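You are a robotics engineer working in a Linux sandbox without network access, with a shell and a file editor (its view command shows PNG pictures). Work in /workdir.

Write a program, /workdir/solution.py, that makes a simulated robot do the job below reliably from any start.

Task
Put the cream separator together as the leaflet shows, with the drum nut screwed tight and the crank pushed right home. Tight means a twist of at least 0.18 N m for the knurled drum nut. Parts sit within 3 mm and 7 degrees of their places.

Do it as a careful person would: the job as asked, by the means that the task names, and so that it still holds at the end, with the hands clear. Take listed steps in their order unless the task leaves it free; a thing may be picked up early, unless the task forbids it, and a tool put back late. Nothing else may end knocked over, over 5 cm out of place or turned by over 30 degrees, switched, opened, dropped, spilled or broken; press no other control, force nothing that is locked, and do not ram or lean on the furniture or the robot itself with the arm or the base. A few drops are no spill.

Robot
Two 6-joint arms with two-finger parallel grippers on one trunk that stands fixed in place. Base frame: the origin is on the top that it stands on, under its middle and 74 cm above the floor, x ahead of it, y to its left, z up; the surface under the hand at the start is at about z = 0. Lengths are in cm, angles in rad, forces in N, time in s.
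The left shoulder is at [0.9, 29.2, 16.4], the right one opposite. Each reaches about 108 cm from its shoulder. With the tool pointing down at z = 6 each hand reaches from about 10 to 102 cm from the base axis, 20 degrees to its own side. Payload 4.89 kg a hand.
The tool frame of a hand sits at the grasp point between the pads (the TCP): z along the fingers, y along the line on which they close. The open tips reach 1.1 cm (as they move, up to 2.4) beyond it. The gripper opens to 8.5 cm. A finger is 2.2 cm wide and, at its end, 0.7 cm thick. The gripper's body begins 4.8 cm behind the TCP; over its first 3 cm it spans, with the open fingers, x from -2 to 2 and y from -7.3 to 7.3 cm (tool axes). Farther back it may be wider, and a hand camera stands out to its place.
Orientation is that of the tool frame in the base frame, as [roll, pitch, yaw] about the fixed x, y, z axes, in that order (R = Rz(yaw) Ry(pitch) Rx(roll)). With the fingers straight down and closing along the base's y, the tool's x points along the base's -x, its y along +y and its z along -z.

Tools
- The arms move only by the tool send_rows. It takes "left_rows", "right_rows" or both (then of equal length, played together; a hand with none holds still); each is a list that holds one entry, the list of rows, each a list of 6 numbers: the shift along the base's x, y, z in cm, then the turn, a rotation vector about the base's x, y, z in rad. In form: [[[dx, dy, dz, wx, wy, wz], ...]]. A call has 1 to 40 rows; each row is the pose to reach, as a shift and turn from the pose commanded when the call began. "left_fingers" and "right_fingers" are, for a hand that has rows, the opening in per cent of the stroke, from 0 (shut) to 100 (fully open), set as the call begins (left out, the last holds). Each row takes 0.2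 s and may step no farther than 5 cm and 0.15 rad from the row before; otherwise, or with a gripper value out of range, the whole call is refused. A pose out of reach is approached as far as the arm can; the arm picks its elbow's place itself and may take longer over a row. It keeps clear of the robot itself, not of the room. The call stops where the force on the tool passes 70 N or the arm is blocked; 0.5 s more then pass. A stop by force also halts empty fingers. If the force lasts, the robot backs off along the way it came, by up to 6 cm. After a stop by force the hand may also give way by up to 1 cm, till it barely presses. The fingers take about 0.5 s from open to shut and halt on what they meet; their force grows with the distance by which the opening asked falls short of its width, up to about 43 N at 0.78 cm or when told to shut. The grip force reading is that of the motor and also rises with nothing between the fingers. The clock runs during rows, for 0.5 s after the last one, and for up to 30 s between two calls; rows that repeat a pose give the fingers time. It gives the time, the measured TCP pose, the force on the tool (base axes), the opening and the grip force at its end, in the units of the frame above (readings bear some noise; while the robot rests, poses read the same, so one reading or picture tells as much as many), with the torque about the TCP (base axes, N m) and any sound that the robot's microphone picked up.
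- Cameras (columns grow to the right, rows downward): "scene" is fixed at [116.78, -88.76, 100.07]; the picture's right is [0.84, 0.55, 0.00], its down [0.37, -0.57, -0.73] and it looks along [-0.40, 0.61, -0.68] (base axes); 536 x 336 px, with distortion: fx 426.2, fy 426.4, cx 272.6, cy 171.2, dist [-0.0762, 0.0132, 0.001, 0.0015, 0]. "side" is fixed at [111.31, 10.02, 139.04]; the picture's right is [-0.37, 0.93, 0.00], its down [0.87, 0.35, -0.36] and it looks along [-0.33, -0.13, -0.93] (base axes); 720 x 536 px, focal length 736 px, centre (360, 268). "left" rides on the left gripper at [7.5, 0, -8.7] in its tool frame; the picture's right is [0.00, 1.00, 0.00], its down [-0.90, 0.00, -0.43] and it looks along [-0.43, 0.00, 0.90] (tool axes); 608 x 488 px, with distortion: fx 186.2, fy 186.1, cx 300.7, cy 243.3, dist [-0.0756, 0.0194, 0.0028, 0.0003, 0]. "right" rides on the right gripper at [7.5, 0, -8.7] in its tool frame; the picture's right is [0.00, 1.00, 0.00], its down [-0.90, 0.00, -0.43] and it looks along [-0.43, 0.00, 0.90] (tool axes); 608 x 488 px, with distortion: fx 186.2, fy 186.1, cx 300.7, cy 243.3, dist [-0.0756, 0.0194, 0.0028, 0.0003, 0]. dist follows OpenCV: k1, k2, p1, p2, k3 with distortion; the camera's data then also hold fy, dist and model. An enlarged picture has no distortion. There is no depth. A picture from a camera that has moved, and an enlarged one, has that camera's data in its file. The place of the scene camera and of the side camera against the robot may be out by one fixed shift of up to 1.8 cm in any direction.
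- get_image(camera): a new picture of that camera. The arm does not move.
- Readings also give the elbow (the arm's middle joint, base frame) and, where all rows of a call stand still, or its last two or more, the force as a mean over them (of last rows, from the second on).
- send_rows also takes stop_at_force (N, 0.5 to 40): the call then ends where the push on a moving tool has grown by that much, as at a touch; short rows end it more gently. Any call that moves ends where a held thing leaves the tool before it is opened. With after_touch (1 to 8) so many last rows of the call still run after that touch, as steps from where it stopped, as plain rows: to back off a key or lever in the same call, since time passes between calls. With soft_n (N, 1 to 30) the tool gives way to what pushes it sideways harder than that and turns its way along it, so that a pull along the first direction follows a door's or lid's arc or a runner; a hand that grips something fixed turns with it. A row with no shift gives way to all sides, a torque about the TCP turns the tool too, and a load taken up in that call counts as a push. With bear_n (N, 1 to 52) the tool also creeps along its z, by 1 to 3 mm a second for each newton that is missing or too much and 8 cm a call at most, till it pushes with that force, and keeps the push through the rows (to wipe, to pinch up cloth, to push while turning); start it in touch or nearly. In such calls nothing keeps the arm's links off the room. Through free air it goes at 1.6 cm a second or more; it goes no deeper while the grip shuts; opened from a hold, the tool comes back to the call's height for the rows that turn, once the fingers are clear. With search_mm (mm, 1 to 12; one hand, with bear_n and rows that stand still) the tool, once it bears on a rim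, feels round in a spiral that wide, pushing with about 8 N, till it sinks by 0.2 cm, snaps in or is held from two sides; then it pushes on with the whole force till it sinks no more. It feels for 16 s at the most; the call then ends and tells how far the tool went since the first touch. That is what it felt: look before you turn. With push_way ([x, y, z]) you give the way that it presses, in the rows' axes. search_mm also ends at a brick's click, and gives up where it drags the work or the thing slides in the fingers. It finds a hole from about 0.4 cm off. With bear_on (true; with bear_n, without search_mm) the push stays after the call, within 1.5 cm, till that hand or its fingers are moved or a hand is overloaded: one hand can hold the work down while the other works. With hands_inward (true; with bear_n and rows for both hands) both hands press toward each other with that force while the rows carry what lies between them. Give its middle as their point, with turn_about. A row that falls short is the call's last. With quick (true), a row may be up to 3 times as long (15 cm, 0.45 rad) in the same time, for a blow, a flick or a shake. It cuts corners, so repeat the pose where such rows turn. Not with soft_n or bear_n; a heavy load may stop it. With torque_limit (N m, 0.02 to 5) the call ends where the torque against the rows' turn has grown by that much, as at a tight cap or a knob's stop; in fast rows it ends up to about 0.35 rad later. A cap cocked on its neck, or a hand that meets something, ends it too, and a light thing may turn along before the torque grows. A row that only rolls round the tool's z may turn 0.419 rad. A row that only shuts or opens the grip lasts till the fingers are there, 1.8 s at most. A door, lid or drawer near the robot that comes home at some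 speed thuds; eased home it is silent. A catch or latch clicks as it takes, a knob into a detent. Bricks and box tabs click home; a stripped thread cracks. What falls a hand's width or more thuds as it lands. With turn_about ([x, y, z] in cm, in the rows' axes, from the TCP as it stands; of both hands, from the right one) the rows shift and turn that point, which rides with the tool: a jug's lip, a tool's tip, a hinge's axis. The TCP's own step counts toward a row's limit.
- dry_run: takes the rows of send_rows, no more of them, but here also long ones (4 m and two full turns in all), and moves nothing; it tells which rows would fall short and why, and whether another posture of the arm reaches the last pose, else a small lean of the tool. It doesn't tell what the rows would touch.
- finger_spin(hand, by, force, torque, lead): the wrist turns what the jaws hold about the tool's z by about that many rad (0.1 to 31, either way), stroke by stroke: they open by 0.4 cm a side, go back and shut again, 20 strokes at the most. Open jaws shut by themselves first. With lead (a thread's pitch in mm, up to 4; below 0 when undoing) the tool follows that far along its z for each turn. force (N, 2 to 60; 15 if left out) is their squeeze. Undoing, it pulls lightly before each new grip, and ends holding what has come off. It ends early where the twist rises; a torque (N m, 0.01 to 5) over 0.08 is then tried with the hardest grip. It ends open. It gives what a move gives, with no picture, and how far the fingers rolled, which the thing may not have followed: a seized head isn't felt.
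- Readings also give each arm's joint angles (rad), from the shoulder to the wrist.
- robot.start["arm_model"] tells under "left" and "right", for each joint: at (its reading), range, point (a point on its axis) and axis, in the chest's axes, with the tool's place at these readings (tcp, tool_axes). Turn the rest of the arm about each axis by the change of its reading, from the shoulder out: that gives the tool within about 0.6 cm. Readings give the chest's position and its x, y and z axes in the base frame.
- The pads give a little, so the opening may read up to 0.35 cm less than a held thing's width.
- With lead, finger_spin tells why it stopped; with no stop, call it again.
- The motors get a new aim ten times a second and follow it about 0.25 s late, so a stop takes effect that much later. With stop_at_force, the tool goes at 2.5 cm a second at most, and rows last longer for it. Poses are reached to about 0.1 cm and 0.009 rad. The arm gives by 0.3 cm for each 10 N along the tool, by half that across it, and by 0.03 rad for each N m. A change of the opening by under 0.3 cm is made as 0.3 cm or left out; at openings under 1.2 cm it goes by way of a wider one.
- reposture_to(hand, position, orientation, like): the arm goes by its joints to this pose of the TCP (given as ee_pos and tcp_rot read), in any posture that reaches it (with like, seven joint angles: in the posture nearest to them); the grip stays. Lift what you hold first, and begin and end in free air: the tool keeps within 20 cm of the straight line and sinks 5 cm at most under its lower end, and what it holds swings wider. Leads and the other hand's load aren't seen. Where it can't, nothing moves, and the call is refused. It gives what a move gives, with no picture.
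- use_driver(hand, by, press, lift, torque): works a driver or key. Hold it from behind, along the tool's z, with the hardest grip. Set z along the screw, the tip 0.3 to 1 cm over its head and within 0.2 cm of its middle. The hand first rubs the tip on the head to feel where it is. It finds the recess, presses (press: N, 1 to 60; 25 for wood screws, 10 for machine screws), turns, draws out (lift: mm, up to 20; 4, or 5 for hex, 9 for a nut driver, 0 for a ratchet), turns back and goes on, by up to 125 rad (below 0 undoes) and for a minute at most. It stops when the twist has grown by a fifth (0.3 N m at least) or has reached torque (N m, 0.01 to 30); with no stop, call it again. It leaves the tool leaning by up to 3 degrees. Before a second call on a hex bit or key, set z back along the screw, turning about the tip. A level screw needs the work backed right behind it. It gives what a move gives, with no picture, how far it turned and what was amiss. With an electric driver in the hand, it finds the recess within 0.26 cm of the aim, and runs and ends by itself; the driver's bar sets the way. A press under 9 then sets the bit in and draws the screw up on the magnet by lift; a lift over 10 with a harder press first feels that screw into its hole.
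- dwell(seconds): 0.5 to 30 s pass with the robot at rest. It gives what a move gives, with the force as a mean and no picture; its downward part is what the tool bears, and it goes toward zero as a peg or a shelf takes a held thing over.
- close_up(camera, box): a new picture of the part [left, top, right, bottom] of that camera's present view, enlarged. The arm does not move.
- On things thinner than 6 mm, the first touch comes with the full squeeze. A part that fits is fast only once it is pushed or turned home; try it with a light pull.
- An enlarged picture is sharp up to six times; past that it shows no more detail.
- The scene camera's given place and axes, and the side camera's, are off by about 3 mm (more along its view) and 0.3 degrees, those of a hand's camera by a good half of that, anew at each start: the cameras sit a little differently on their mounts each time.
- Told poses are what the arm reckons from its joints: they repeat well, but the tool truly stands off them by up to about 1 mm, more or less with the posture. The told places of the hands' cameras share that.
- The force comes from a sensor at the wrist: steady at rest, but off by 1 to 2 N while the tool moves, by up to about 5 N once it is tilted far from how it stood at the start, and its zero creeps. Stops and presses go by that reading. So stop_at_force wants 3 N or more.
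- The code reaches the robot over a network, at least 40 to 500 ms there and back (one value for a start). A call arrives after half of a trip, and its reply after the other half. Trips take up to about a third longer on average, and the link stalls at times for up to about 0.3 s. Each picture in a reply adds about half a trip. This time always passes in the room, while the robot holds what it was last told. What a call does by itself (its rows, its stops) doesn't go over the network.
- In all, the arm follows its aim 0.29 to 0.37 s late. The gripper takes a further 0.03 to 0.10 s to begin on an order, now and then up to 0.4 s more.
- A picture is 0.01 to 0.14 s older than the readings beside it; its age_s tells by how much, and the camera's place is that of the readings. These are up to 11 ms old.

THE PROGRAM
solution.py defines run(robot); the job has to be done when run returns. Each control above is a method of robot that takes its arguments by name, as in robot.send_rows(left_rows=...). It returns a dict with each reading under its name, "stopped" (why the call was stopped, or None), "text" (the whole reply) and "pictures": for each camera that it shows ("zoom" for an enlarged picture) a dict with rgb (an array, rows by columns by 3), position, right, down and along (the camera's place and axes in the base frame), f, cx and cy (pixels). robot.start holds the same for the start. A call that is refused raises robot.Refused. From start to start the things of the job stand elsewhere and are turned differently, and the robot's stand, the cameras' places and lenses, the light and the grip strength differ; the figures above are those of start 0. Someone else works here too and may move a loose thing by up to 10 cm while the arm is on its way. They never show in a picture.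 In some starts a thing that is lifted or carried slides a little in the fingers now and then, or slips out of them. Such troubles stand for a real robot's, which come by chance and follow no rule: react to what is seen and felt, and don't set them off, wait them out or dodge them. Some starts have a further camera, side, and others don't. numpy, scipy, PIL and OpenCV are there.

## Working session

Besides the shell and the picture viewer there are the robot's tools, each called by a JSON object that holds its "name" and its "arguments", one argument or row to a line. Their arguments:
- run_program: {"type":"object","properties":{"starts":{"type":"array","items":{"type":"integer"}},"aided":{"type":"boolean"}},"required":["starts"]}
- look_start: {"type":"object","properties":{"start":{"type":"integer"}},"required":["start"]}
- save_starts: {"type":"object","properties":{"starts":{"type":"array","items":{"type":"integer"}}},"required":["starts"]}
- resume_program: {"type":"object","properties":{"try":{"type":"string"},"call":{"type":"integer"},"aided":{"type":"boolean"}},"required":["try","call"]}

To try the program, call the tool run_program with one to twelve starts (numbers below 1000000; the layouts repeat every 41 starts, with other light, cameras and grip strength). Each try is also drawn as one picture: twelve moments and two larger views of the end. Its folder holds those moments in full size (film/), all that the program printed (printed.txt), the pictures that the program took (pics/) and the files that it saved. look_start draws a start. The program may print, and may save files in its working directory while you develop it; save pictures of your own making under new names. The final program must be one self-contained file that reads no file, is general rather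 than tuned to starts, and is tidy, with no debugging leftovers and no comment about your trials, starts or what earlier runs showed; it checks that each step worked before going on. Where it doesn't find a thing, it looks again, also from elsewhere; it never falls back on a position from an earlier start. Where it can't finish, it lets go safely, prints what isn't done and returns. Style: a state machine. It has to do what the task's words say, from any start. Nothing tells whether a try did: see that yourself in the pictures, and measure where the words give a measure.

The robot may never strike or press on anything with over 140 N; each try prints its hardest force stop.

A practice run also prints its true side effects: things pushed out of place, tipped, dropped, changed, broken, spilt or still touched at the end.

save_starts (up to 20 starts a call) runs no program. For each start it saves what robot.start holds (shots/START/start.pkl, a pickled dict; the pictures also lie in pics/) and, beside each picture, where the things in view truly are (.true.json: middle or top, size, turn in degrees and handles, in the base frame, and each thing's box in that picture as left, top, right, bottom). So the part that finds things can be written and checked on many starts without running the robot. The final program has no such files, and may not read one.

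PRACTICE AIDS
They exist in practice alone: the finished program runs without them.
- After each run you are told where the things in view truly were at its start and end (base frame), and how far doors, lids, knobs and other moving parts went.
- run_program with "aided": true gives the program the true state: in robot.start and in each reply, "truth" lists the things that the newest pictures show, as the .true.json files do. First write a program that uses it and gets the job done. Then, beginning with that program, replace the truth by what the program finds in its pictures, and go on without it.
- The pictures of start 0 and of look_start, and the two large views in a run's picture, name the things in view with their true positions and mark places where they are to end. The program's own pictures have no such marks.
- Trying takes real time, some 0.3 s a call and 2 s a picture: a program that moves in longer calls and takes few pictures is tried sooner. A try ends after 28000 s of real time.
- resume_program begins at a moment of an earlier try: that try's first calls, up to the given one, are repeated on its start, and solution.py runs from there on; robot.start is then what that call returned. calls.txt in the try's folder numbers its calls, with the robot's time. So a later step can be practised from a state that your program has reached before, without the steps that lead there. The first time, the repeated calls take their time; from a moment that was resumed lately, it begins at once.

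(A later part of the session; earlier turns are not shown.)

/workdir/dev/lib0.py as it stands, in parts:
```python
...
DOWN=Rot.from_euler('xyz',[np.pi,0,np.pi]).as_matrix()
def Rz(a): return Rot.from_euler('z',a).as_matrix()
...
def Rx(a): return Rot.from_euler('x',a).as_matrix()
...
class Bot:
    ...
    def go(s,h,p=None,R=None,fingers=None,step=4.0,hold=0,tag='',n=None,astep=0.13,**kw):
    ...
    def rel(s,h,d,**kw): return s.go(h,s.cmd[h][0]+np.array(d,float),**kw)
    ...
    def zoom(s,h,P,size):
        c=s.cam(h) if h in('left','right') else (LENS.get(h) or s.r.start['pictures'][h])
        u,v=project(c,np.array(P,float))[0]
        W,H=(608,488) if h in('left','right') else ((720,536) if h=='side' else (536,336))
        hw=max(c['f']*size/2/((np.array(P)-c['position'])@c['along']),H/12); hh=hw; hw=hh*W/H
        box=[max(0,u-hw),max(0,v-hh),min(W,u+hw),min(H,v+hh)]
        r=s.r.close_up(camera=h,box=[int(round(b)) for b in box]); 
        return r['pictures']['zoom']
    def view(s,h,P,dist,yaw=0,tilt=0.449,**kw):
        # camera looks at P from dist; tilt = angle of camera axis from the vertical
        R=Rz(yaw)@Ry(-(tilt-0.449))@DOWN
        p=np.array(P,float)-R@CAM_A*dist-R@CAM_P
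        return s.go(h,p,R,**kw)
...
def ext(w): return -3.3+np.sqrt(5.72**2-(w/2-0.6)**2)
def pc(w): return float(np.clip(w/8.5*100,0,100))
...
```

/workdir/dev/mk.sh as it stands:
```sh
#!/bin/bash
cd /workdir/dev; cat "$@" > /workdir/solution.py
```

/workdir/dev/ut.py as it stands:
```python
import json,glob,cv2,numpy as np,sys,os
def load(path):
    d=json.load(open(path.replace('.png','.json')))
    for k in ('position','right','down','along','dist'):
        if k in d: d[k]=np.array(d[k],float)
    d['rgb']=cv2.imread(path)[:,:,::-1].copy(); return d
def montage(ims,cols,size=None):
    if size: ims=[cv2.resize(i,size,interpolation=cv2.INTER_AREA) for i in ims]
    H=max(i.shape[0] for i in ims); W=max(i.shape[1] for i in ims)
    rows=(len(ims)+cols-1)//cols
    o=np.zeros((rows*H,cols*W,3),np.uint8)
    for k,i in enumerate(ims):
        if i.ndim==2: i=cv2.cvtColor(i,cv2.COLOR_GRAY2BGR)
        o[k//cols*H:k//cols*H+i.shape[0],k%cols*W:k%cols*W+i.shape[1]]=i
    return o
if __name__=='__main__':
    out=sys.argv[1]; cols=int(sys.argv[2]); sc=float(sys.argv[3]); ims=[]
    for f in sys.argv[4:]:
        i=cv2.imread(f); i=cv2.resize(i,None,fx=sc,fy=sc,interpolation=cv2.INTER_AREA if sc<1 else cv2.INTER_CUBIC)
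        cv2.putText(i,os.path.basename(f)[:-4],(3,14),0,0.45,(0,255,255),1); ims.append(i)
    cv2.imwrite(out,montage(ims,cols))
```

```bash
cd /workdir; R=$(ls -d runs/* | tail -1); F=($R/pics/*zoom.png); grep -v "^put\|^{" $R/printed.txt | cut -c1-150; python3 dev/ut.py pics/m.png 3 1 ${F[@]:0:12};  python3 dev/ut.py pics/m2.png 3 1 ${F[@]:15:12}
```

```text
drum bottom grip t 18.6 right [26.86, -25.51, 10.41] [-3.14, 0.0, 3.141] F [-0.21, 0.1, 0.35] T [0.01, -0.03, 0.02] w 1.19 42.3 cmd [ 26.9  -25.5   10
lifted t 20.4 right [26.86, -25.52, 21.97] [-3.14, 0.0, 3.141] F [-0.65, -0.03, -0.67] T [-0.04, -0.01, -0.02] w 1.19 42.4 cmd [ 26.9 -25.5  22. ] 
drum seal grip t 48.9 right [39.41, -30.24, 3.4] [3.142, 0.0, 3.14] F [-0.13, -0.05, 0.5] T [-0.01, -0.04, 0.02] w 6.09 11.4 cmd [ 39.4  -30.2    3.37
lifted t 50.2 right [39.36, -30.2, 12.81] [-3.141, 0.004, 3.14] F [-0.2, -0.3, -0.3] T [0.05, -0.01, 0.0] w 5.67 0.0 cmd [ 39.36 -30.2   12.81] STOP
     > stopped in row 3 (right hand): the held thing left the tool; the commanded pose is now the measured one
milk distributor grip t 78.8 right [39.39, -21.8, 6.33] [-3.142, -0.002, 3.141] F [0.01, -0.1, 0.34] T [0.04, 0.01, 0.02] w 1.71 43.0 cmd [ 39.4  -21.
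lifted t 80.8 right [39.37, -21.79, 22.05] [-3.142, -0.002, 3.141] F [-0.63, -0.17, 0.42] T [0.02, -0.02, 0.0] w 0.0 33.7 cmd [ 39.37 -21.79  22.05] S
     > heard: thud
     > stopped in row 6 (right hand): the held thing left the tool; the commanded pose is now the measured one
cone disc grip t 109.7 right [56.25, -30.25, 3.34] [-3.138, 0.002, 3.136] F [-0.17, -0.17, 0.48] T [0.06, 0.0, 0.01] w 5.08 42.4 cmd [ 56.2  -30.2    
lifted t 112.0 right [56.23, -30.22, 22.0] [-3.138, 0.002, 3.136] F [-0.44, -0.06, 0.21] T [0.02, 0.0, 0.0] w 5.08 42.3 cmd [ 56.2 -30.2  22. ] 
cone disc grip t 141.1 right [61.04, -42.39, 3.99] [-3.136, 0.005, 3.138] F [-3.21, 1.58, 20.22] T [0.03, 0.17, 0.02] w 3.08 38.4 cmd [ 60.8  -42.4   
lifted t 143.3 right [60.89, -42.38, 22.01] [-3.138, -0.002, 3.138] F [-0.46, 0.21, 0.24] T [-0.03, 0.01, 0.0] w 2.59 42.0 cmd [ 60.8 -42.4  22. ] 
 t 166.6 right [66.17, 5.42, 19.81] [3.037, -0.024, -3.096] F [-2.7, -1.6, 1.3] T [0.13, -0.18, 0.07] w 3.99 0.0 cmd [66.17  5.42 19.81] STOP
     > right hand out of reach, approached as far as the arm can: row 3 (row 3: the arm would meet the other arm; short by 2.2 cm and 0.0 rad)
     > stops so far: 1, the hardest at 87 N
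     > stopped in row 3 (right hand): the force on the tool passed its limit at 87 N (the readings are from after the stop) (hand on the other arm); t
 t 169.5 right [66.2, 5.59, 16.51] [3.034, -0.059, -3.101] F [-2.3, -1.2, 1.9] T [0.08, -0.21, 0.09] w 3.99 0.0 cmd [66.2   5.59 16.51] STOP
     > right hand out of reach, approached as far as the arm can: row 3 (row 3: the arm would meet the other arm; short by 0.8 cm and 0.0 rad)
     > stops so far: 2, the hardest at 87 N
     > stopped in row 3 (right hand): the force on the tool passed its limit at 80 N (the readings are from after the stop) (hand on the other arm); t
 t 170.8 right [66.22, 5.55, 16.46] [3.035, -0.052, -3.101] F [-0.4, -0.6, 1.3] T [0.04, 0.0, 0.02] w 3.99 0.1 cmd [66.22  5.55 16.46] STOP
     > stops so far: 2, the hardest at 87 N
brass cone grip t 173.0 right [66.22, 5.54, 16.47] [3.035, -0.052, -3.101] F [-0.53, -0.38, 0.68] T [0.0, -0.02, 0.01] w 0.0 33.0 cmd [66.22  5.55 16.
     > stops so far: 2, the hardest at 87 N
lifted t 174.7 right [66.84, 5.59, 21.98] [3.035, -0.052, -3.101] F [-0.54, -0.42, 0.59] T [0.05, -0.07, 0.0] w 0.0 33.9 cmd [66.8  5.6 22. ] 
     > stops so far: 2, the hardest at 87 N
     > stops so far: 2, the hardest at 87 N
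 t 195.8 right [62.7, 2.03, 22.26] [-3.122, -0.065, 3.103] F [5.3, 0.5, -0.9] T [-0.07, 0.16, -0.12] w 5.08 0.0 cmd [62.7   2.03 22.26] STOP
     > stops so far: 3, the hardest at 100 N
     > stopped in row 4 (left hand): the force on the tool passed its limit at 100 N (the readings are from after the stop) (hand on the other arm); t
 t 197.1 right [60.31, -0.19, 21.43] [-3.112, -0.115, 3.046] F [2.9, 0.9, -0.1] T [0.0, 0.12, -0.06] w 5.11 0.2 cmd [60.31 -0.19 21.43] STOP
     > stops so far: 4, the hardest at 100 N
     > stopped in row 3 (left hand): the force on the tool passed its limit at 93 N (the readings are from after the stop) (hand on the other arm); th
 t 199.9 right [57.58, -2.71, 20.57] [-3.098, -0.141, 2.998] F [2.2, -0.7, -0.1] T [0.06, 0.11, -0.12] w 5.0 0.0 cmd [57.58 -2.71 20.57] STOP
     > stops so far: 5, the hardest at 100 N
     > stopped in row 3 (left hand): the force on the tool passed its limit at 73 N (the readings are from after the stop) (hand on the other arm); th
 t 201.2 right [57.43, -2.83, 20.29] [-3.109, -0.127, 3.009] F [0.6, -0.5, -0.4] T [0.03, 0.03, -0.05] w 5.0 0.1 cmd [57.43 -2.83 20.29] STOP
     > stops so far: 5, the hardest at 100 N
drum hood grip t 203.4 right [57.41, -2.72, 20.32] [-3.108, -0.129, 3.014] F [0.45, -0.47, -0.35] T [0.02, 0.01, -0.02] w 0.0 34.7 cmd [57.43 -2.83 20
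     > stops so far: 5, the hardest at 100 N
lifted t 204.7 right [54.45, -5.15, 20.91] [-3.051, -0.204, 2.9] F [0.3, 0.3, -0.1] T [-0.04, -0.01, 0.06] w 0.0 35.2 cmd [54.45 -5.15 20.91] STOP
     > stops so far: 6, the hardest at 100 N
     > stopped in row 3 (left hand): the force on the tool passed its limit at 92 N (the readings are from after the stop) (hand on the other arm); th
 t 218.2 right [53.61, -4.44, 22.64] [3.121, 0.05, -3.063] F [-3.9, -3.8, 0.5] T [0.14, -0.05, 0.07] w 0.0 34.3 cmd [53.61 -4.44 22.64] STOP
     > stops so far: 7, the hardest at 100 N
     > stopped in row 6 (left hand): the force on the tool passed its limit at 94 N (the readings are from after the stop) (hand on the other arm); th
     > stops so far: 7, the hardest at 100 N
 t 223.3 right [47.22, -9.05, 22.59] [-3.122, -0.019, 3.058] F [6.7, 4.1, 3.0] T [-0.19, 0.32, -0.28] w 5.04 2.5 cmd [47.22 -9.05 22.59] STOP
     > stops so far: 8, the hardest at 108 N
     > stopped in row 5 (left hand): the force on the tool passed its limit at 108 N (the readings are from after the stop) (hand on the other arm); t
 t 232.0 right [48.22, -27.08, 6.35] [3.114, 0.038, -3.077] F [0.1, -0.5, 1.2] T [0.08, 0.04, 0.03] w 2.97 0.2 cmd [ 48.22 -27.08   6.35] STOP
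     > stops so far: 8, the hardest at 108 N
milk float grip t 234.1 right [48.22, -27.08, 6.35] [3.116, 0.038, -3.077] F [0.15, -0.29, 0.42] T [0.05, 0.04, 0.02] w 0.0 34.3 cmd [ 48.22 -27.08   
     > stops so far: 8, the hardest at 108 N
lifted t 236.1 right [47.39, -27.48, 22.04] [3.116, 0.038, -3.077] F [-0.29, -0.36, 0.68] T [0.04, 0.01, 0.01] w 0.0 34.9 cmd [ 47.5 -27.5  22. ] 
     > stops so far: 8, the hardest at 108 N
     > stops so far: 8, the hardest at 108 N
milk stopper grip t 264.1 right [47.85, -21.39, 9.59] [-3.136, 0.002, -3.136] F [-0.16, -0.02, 0.8] T [-0.03, -0.03, 0.02] w 3.43 42.5 cmd [ 47.9  -21
     > stops so far: 8, the hardest at 108 N
lifted t 266.1 right [47.83, -21.4, 22.02] [-3.136, 0.002, -3.136] F [-0.4, -0.3, 0.43] T [0.08, 0.0, 0.0] w 3.43 42.5 cmd [ 47.9 -21.4  22. ] 
     > stops so far: 8, the hardest at 108 N
     > stops so far: 8, the hardest at 108 N
285.7678451538086
```

View /workdir/pics/m.png

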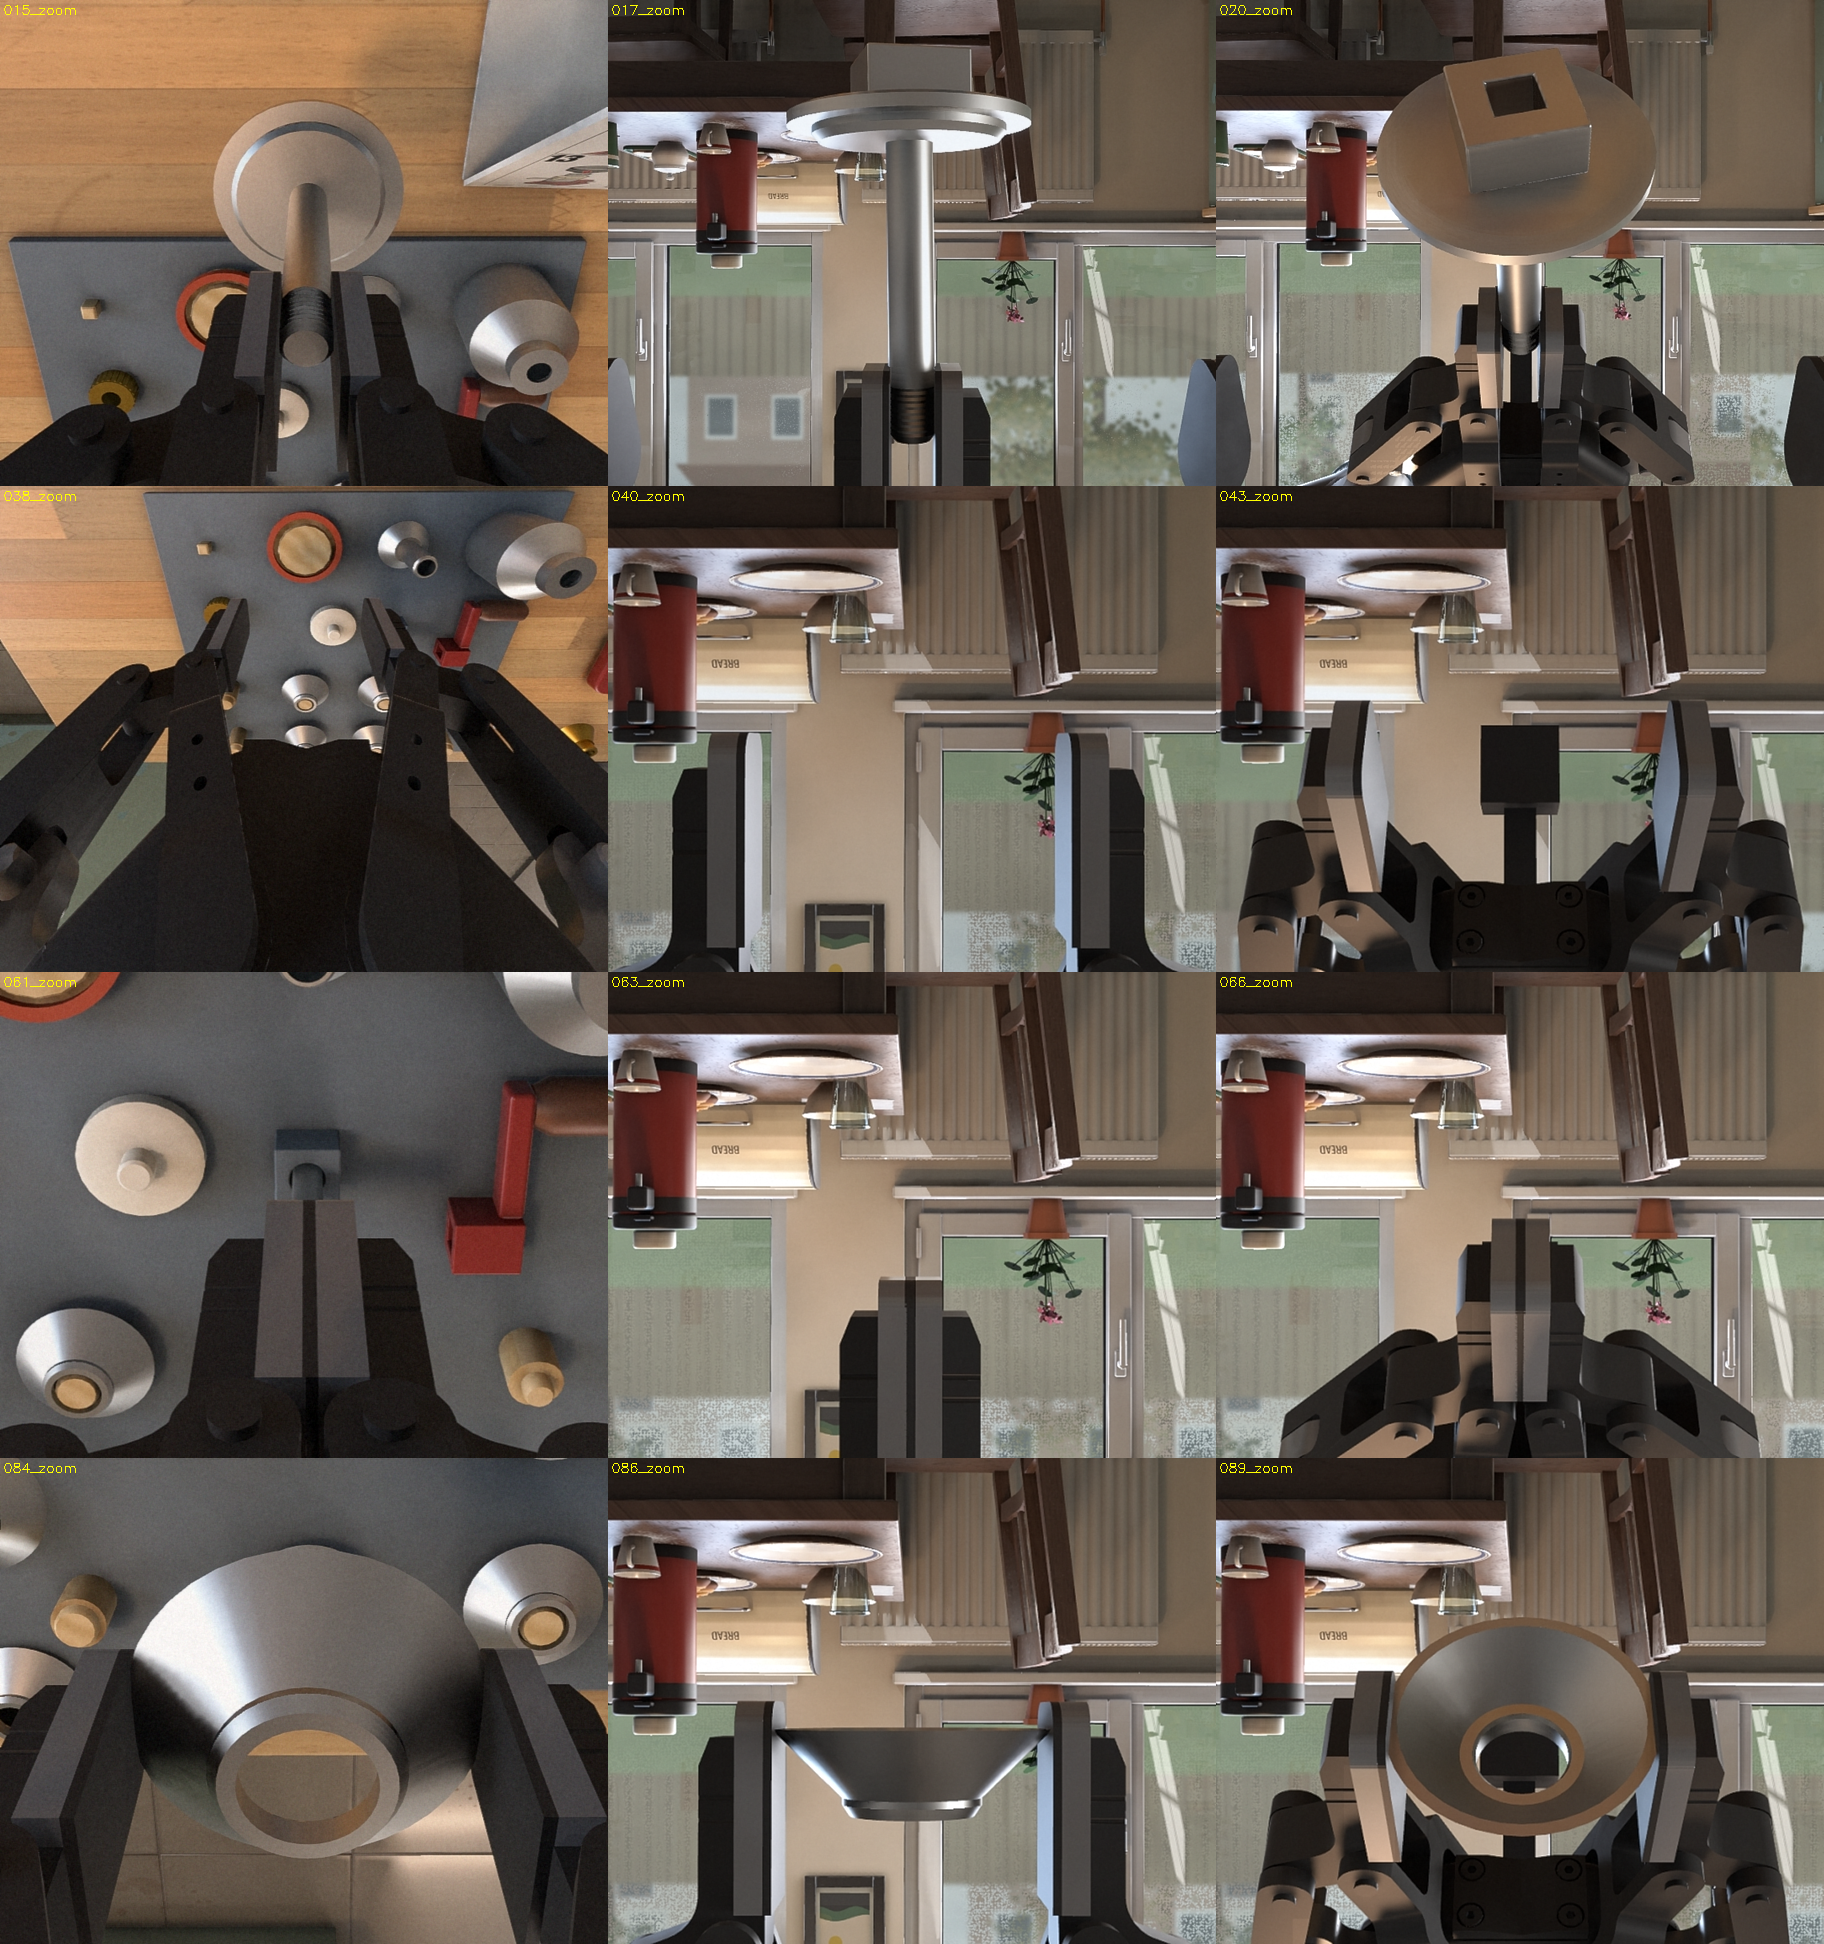

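```bash
cd /workdir; R=$(ls -d runs/* | tail -1); F=($R/pics/*zoom.png); python3 dev/ut.py pics/m2.png 3 0.8 ${F[@]:12:2} ${F[@]:24:3} runs/007_start0/pics/00[3-9]_zoom.png runs/007_start0/pics/010_zoom.png
```

```text
[ WARN:0@0.097] global loadsave.cpp:275 findDecoder imread_('runs/007_start0/pics/010_zoom.png'): can't open/read file: check file path/integrity
Traceback (most recent call last):
  File "/workdir/dev/ut.py", line 19, in <module>
    i=cv2.imread(f); i=cv2.resize(i,None,fx=sc,fy=sc,interpolation=cv2.INTER_AREA if sc<1 else cv2.INTER_CUBIC)
                       ~~~~~~~~~~^^^^^^^^^^^^^^^^^^^^^^^^^^^^^^^^^^^^^^^^^^^^^^^^^^^^^^^^^^^^^^^^^^^^^^^^^^^^^^
cv2.error: OpenCV(4.12.0) /io/opencv/modules/imgproc/src/resize.cpp:4208: error: (-215:Assertion failed) !ssize.empty() in function 'resize'
```

View /workdir/pics/m2.png

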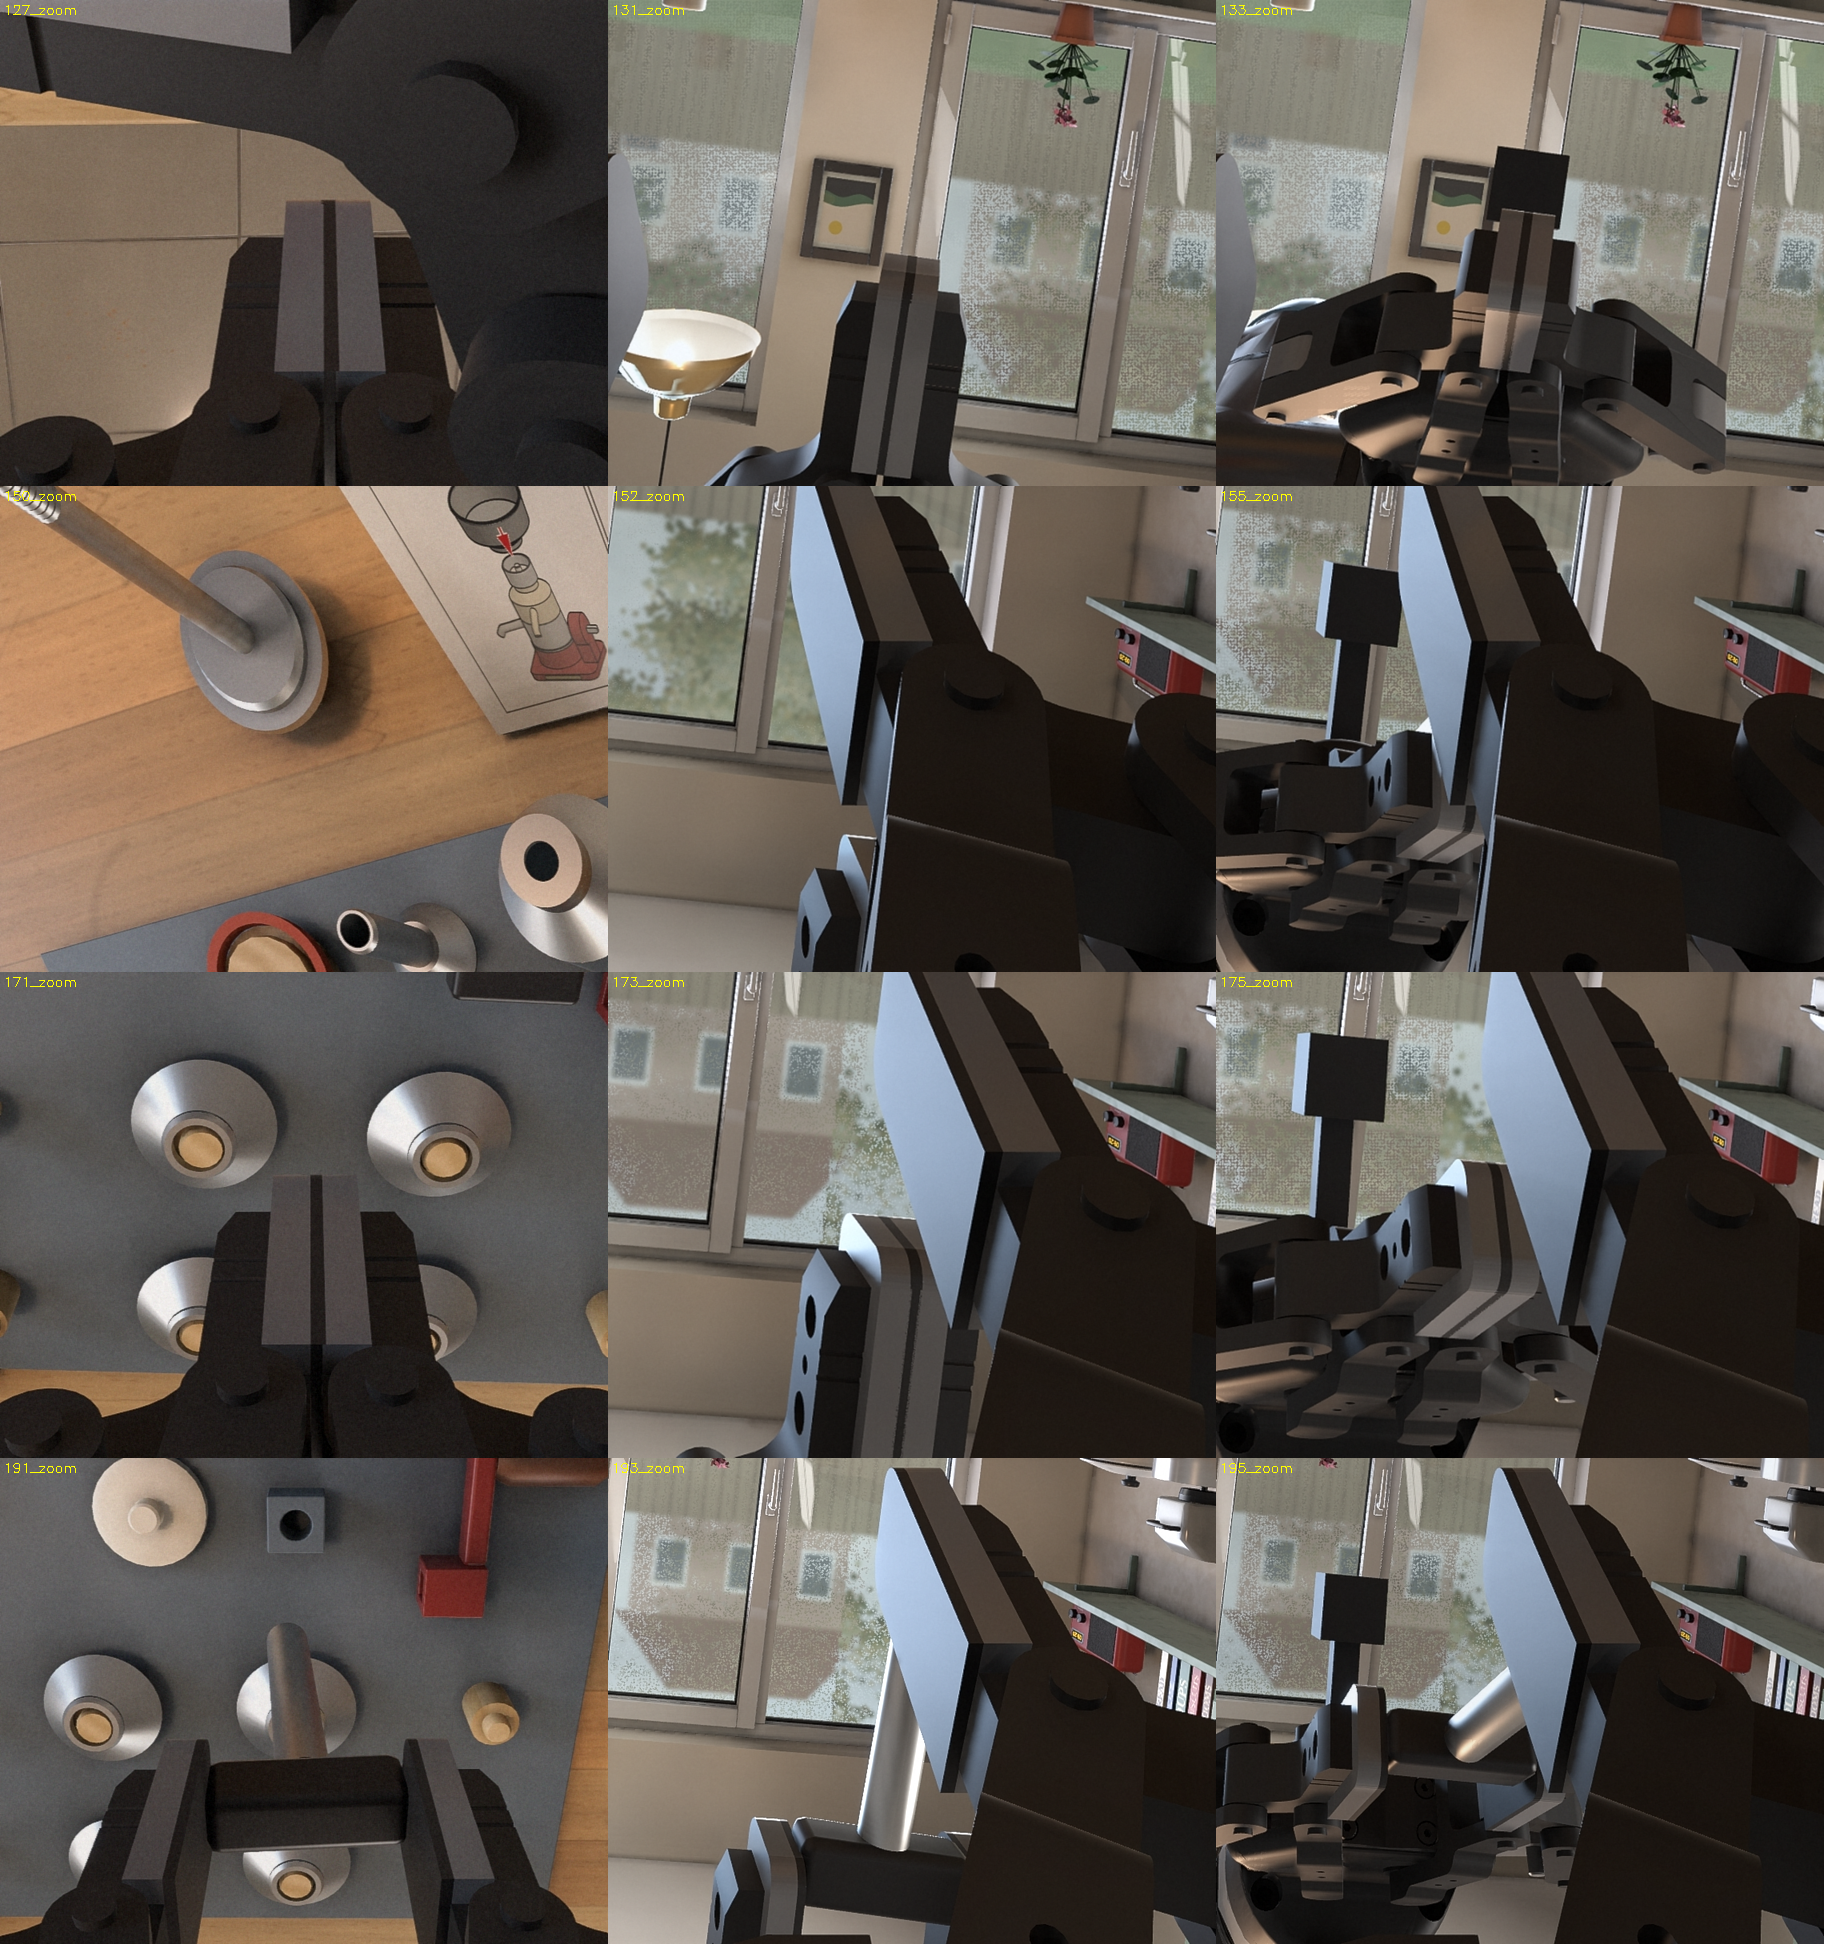

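```bash
cd /workdir; R=$(ls -d runs/* | tail -1); F=($R/pics/*zoom.png); G=(runs/007_start0/pics/*zoom.png); python3 dev/ut.py pics/m2.png 3 1 ${F[@]:12:2} ${G[@]:0:4}
```

```text
(no output)
```

View /workdir/pics/m2.png

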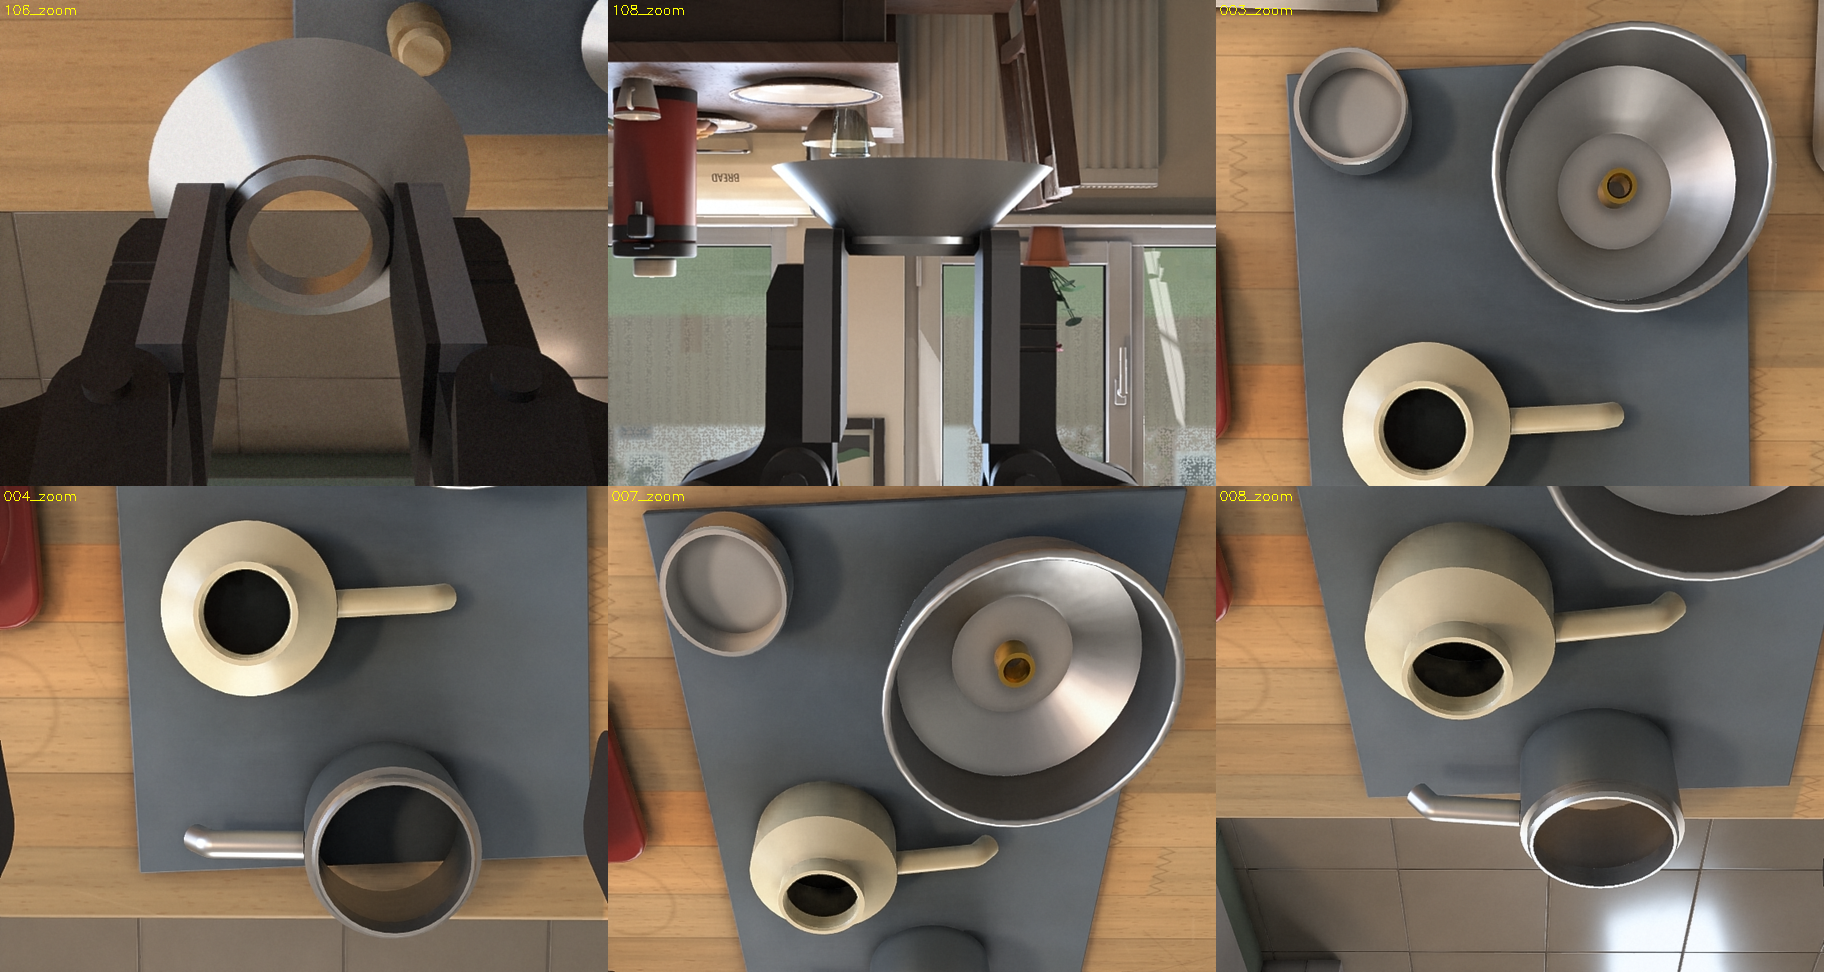

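```bash
cd /workdir; cat >> dev/ut.py <<'E'
def ray(p,u,v):
    d=p['along']+p['right']*(u-p['cx'])/p['f']+p['down']*(v-p['cy'])/p['f']; return d/np.linalg.norm(d)
def tri(*a):
    A=np.zeros((3,3)); b=np.zeros(3)
    for p,u,v in a:
        d=ray(p,u,v); M=np.eye(3)-np.outer(d,d); A+=M; b+=M@p['position']
    return np.linalg.solve(A,b)
def onz(p,u,v,z):
    d=ray(p,u,v); return p['position']+d*(z-p['position'][2])/d[2]
E
python3 - <<'E'
import sys; sys.path.insert(0,'dev')
from ut import *
np.set_printoptions(precision=2,suppress=True)
a,b,c,d=[load(f) for f in sorted(glob.glob('runs/007_start0/pics/*zoom.png'))[:4]]
for n,p,q,e in (('chamber',(a,135,106),(c,116,105),(78,106)),('tank',(a,418,166),(c,425,205),(276,166)),('tap',(a,402,186),(c,409,182),(384,186)),('cream',(b,246,126),(d,241,191),(194,126)),('steel',(b,394,374),(d,387,357),(306,374)),('creamtip',(b,456,111),(d,469,120),(456,111)),('steeltip',(b,185,350),(d,192,310),(185,350))):
    P=tri(p,q); print(n,P,np.linalg.norm(onz(p[0],*e,P[2])-P))
E
```

```text
chamber [38.82 24.56  3.7 ] 2.8438830537586424
tank [42.34 38.49  6.45] 6.7846679410617385
tap [42.66 38.3   3.28] 0.9684401678369159
cream [54.95 28.39  6.82] 2.379662587216287
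steel [66.9  35.45  6.64] 4.227250038859672
creamtip [54.62 38.95  2.23] 0.01399281083190182
steeltip [66.96 24.98  3.41] 0.006769932667981252
```

```bash
cd /workdir/dev; cat > e4.py <<'E'
def run(robot):
    b=Bot(robot); t0=time.time()
    T={t['name']:t for t in robot.start['truth']}
    sx=T['separator stand']['centre'][0]
    if abs(sx-50.5)<0.2:   # left-mat parts, start 0
        h,o,sg='left','right',-1
        parts=[('chamber',38.82,24.56,2.7,5.7,0,1.5,7,0.5,0),('tank',42.34,38.49-6.65,5.2,0.4,0,2,16,1.5,0),('cream',54.95,28.39,5.9,4.76,0,1.5,12,2,0),('steel',66.9,35.45,6.1,8.0,0,0.5,12,2.5,np.pi/2)]
    else:
        h,o,sg='right','left',1
        g=lambda n:T[n]['centre'][:2]
        if sx<45: parts=[('drum seal',*g('drum seal'),1.3,6.1,5.3,1.5,7,-0.5,0),('drum seal',*g('drum seal'),1.3,6.1,0,1.5,7,-0.5,0),('milk float',*g('milk float'),2.0,1.0,0,2,6,0.3,0),('milk stopper',*g('milk stopper'),7.2,3.4,0,2,9,2.5,0),('separator crank',g('separator crank')[0]+0.0,g('separator crank')[1]-1.55,1.2,0.9,0,2,9,-0.5,0)]
        else: parts=[('milk distributor',*g('milk distributor'),4.1,1.65,0,2,6,1.0,0),('brass cone',*g('brass cone'),3.2,2.0,0,2,6,0.5,0),('drum hood',*g('drum hood'),6.3,3,0,2,8,2.5,0)]
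    P=np.array([55,-10*sg,30.])
    b.go(h,[50,-40*sg,30]); b.go(o,[55,38*sg,38])
    for name,x,y,tip,w,wc,op,size,drop,yaw in parts:
      try:
        z=tip+ext(w); G=Rz(yaw)@DOWN
        b.go(h,[x,y,22],G,fingers=pc(w+op)); b.go(h,[x,y,z+5],hold=1); 
        b.zoom(h,[x,y,tip],14)
        b.go(h,[x,y,z],step=1,stop_at_force=4)
        b.go(h,fingers=pc(wc),hold=4,tag=name+' grip'); p=b.cmd[h][0].copy()
        r=b.go(h,[x,y,22],hold=2,tag='lifted',step=2)
        if r['stopped']: b.go(h,[x,y,22],fingers=100); continue
        b.zoom(h,[x,y,22-ext(w)-drop],size+1)
        G2=Rz(-sg*np.pi/2*(-1))@DOWN
        off=G2@G.T@np.array([0,-6.65 if name=='tank' else 0,0])
        b.go(h,P+[0,0,ext(w)+drop]+off,G2,hold=2)
        b.view(o,P,24 if size>10 else 20,-sg*np.pi/2,np.pi/2,hold=2); b.zoom(o,P,size)
        Q=Rx(0.8*sg)
        b.go(h,P+Q@(np.array([0,0,ext(w)+drop])+off),Q@G2,hold=2); b.zoom(o,P,size)
        b.rel(o,[0,30*sg,5])
        b.go(h,[x,y,22],G); b.go(h,p+[0,0,3]); b.go(h,p+[0,0,0.05],step=1,stop_at_force=4)
        b.go(h,fingers=pc(w+op),hold=3); b.go(h,[x,y,22])
      except robot.Refused as e: print('refused',e); b.rel(h,[0,0,10])
    if h=='left':
        S=np.array([50.5,7.9,5.5])
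        b.go('left',[50,45,30],DOWN); b.go('right',[50,-30,30],DOWN)
        for yaw,tilt,d in ((0,0.1,25),(np.pi/2,0.9,25),(0.8,0.9,25)):
            b.view('right',S,d,yaw,tilt,hold=2); b.zoom('right',S,17)
        b.go('right',[50,-50,30],DOWN); b.go('left',[60,20,30],Rz(-1.5)@DOWN)
        for yaw,tilt,d in ((-1.57,0.9,25),(-2.3,1.0,25),(-3.07,1.1,25)):
            b.view('left',S,d,yaw,tilt,hold=2); b.zoom('left',S,17)
    print(time.time()-t0)
E
./mk.sh lib0.py e4.py
```

```text
(no output)
```

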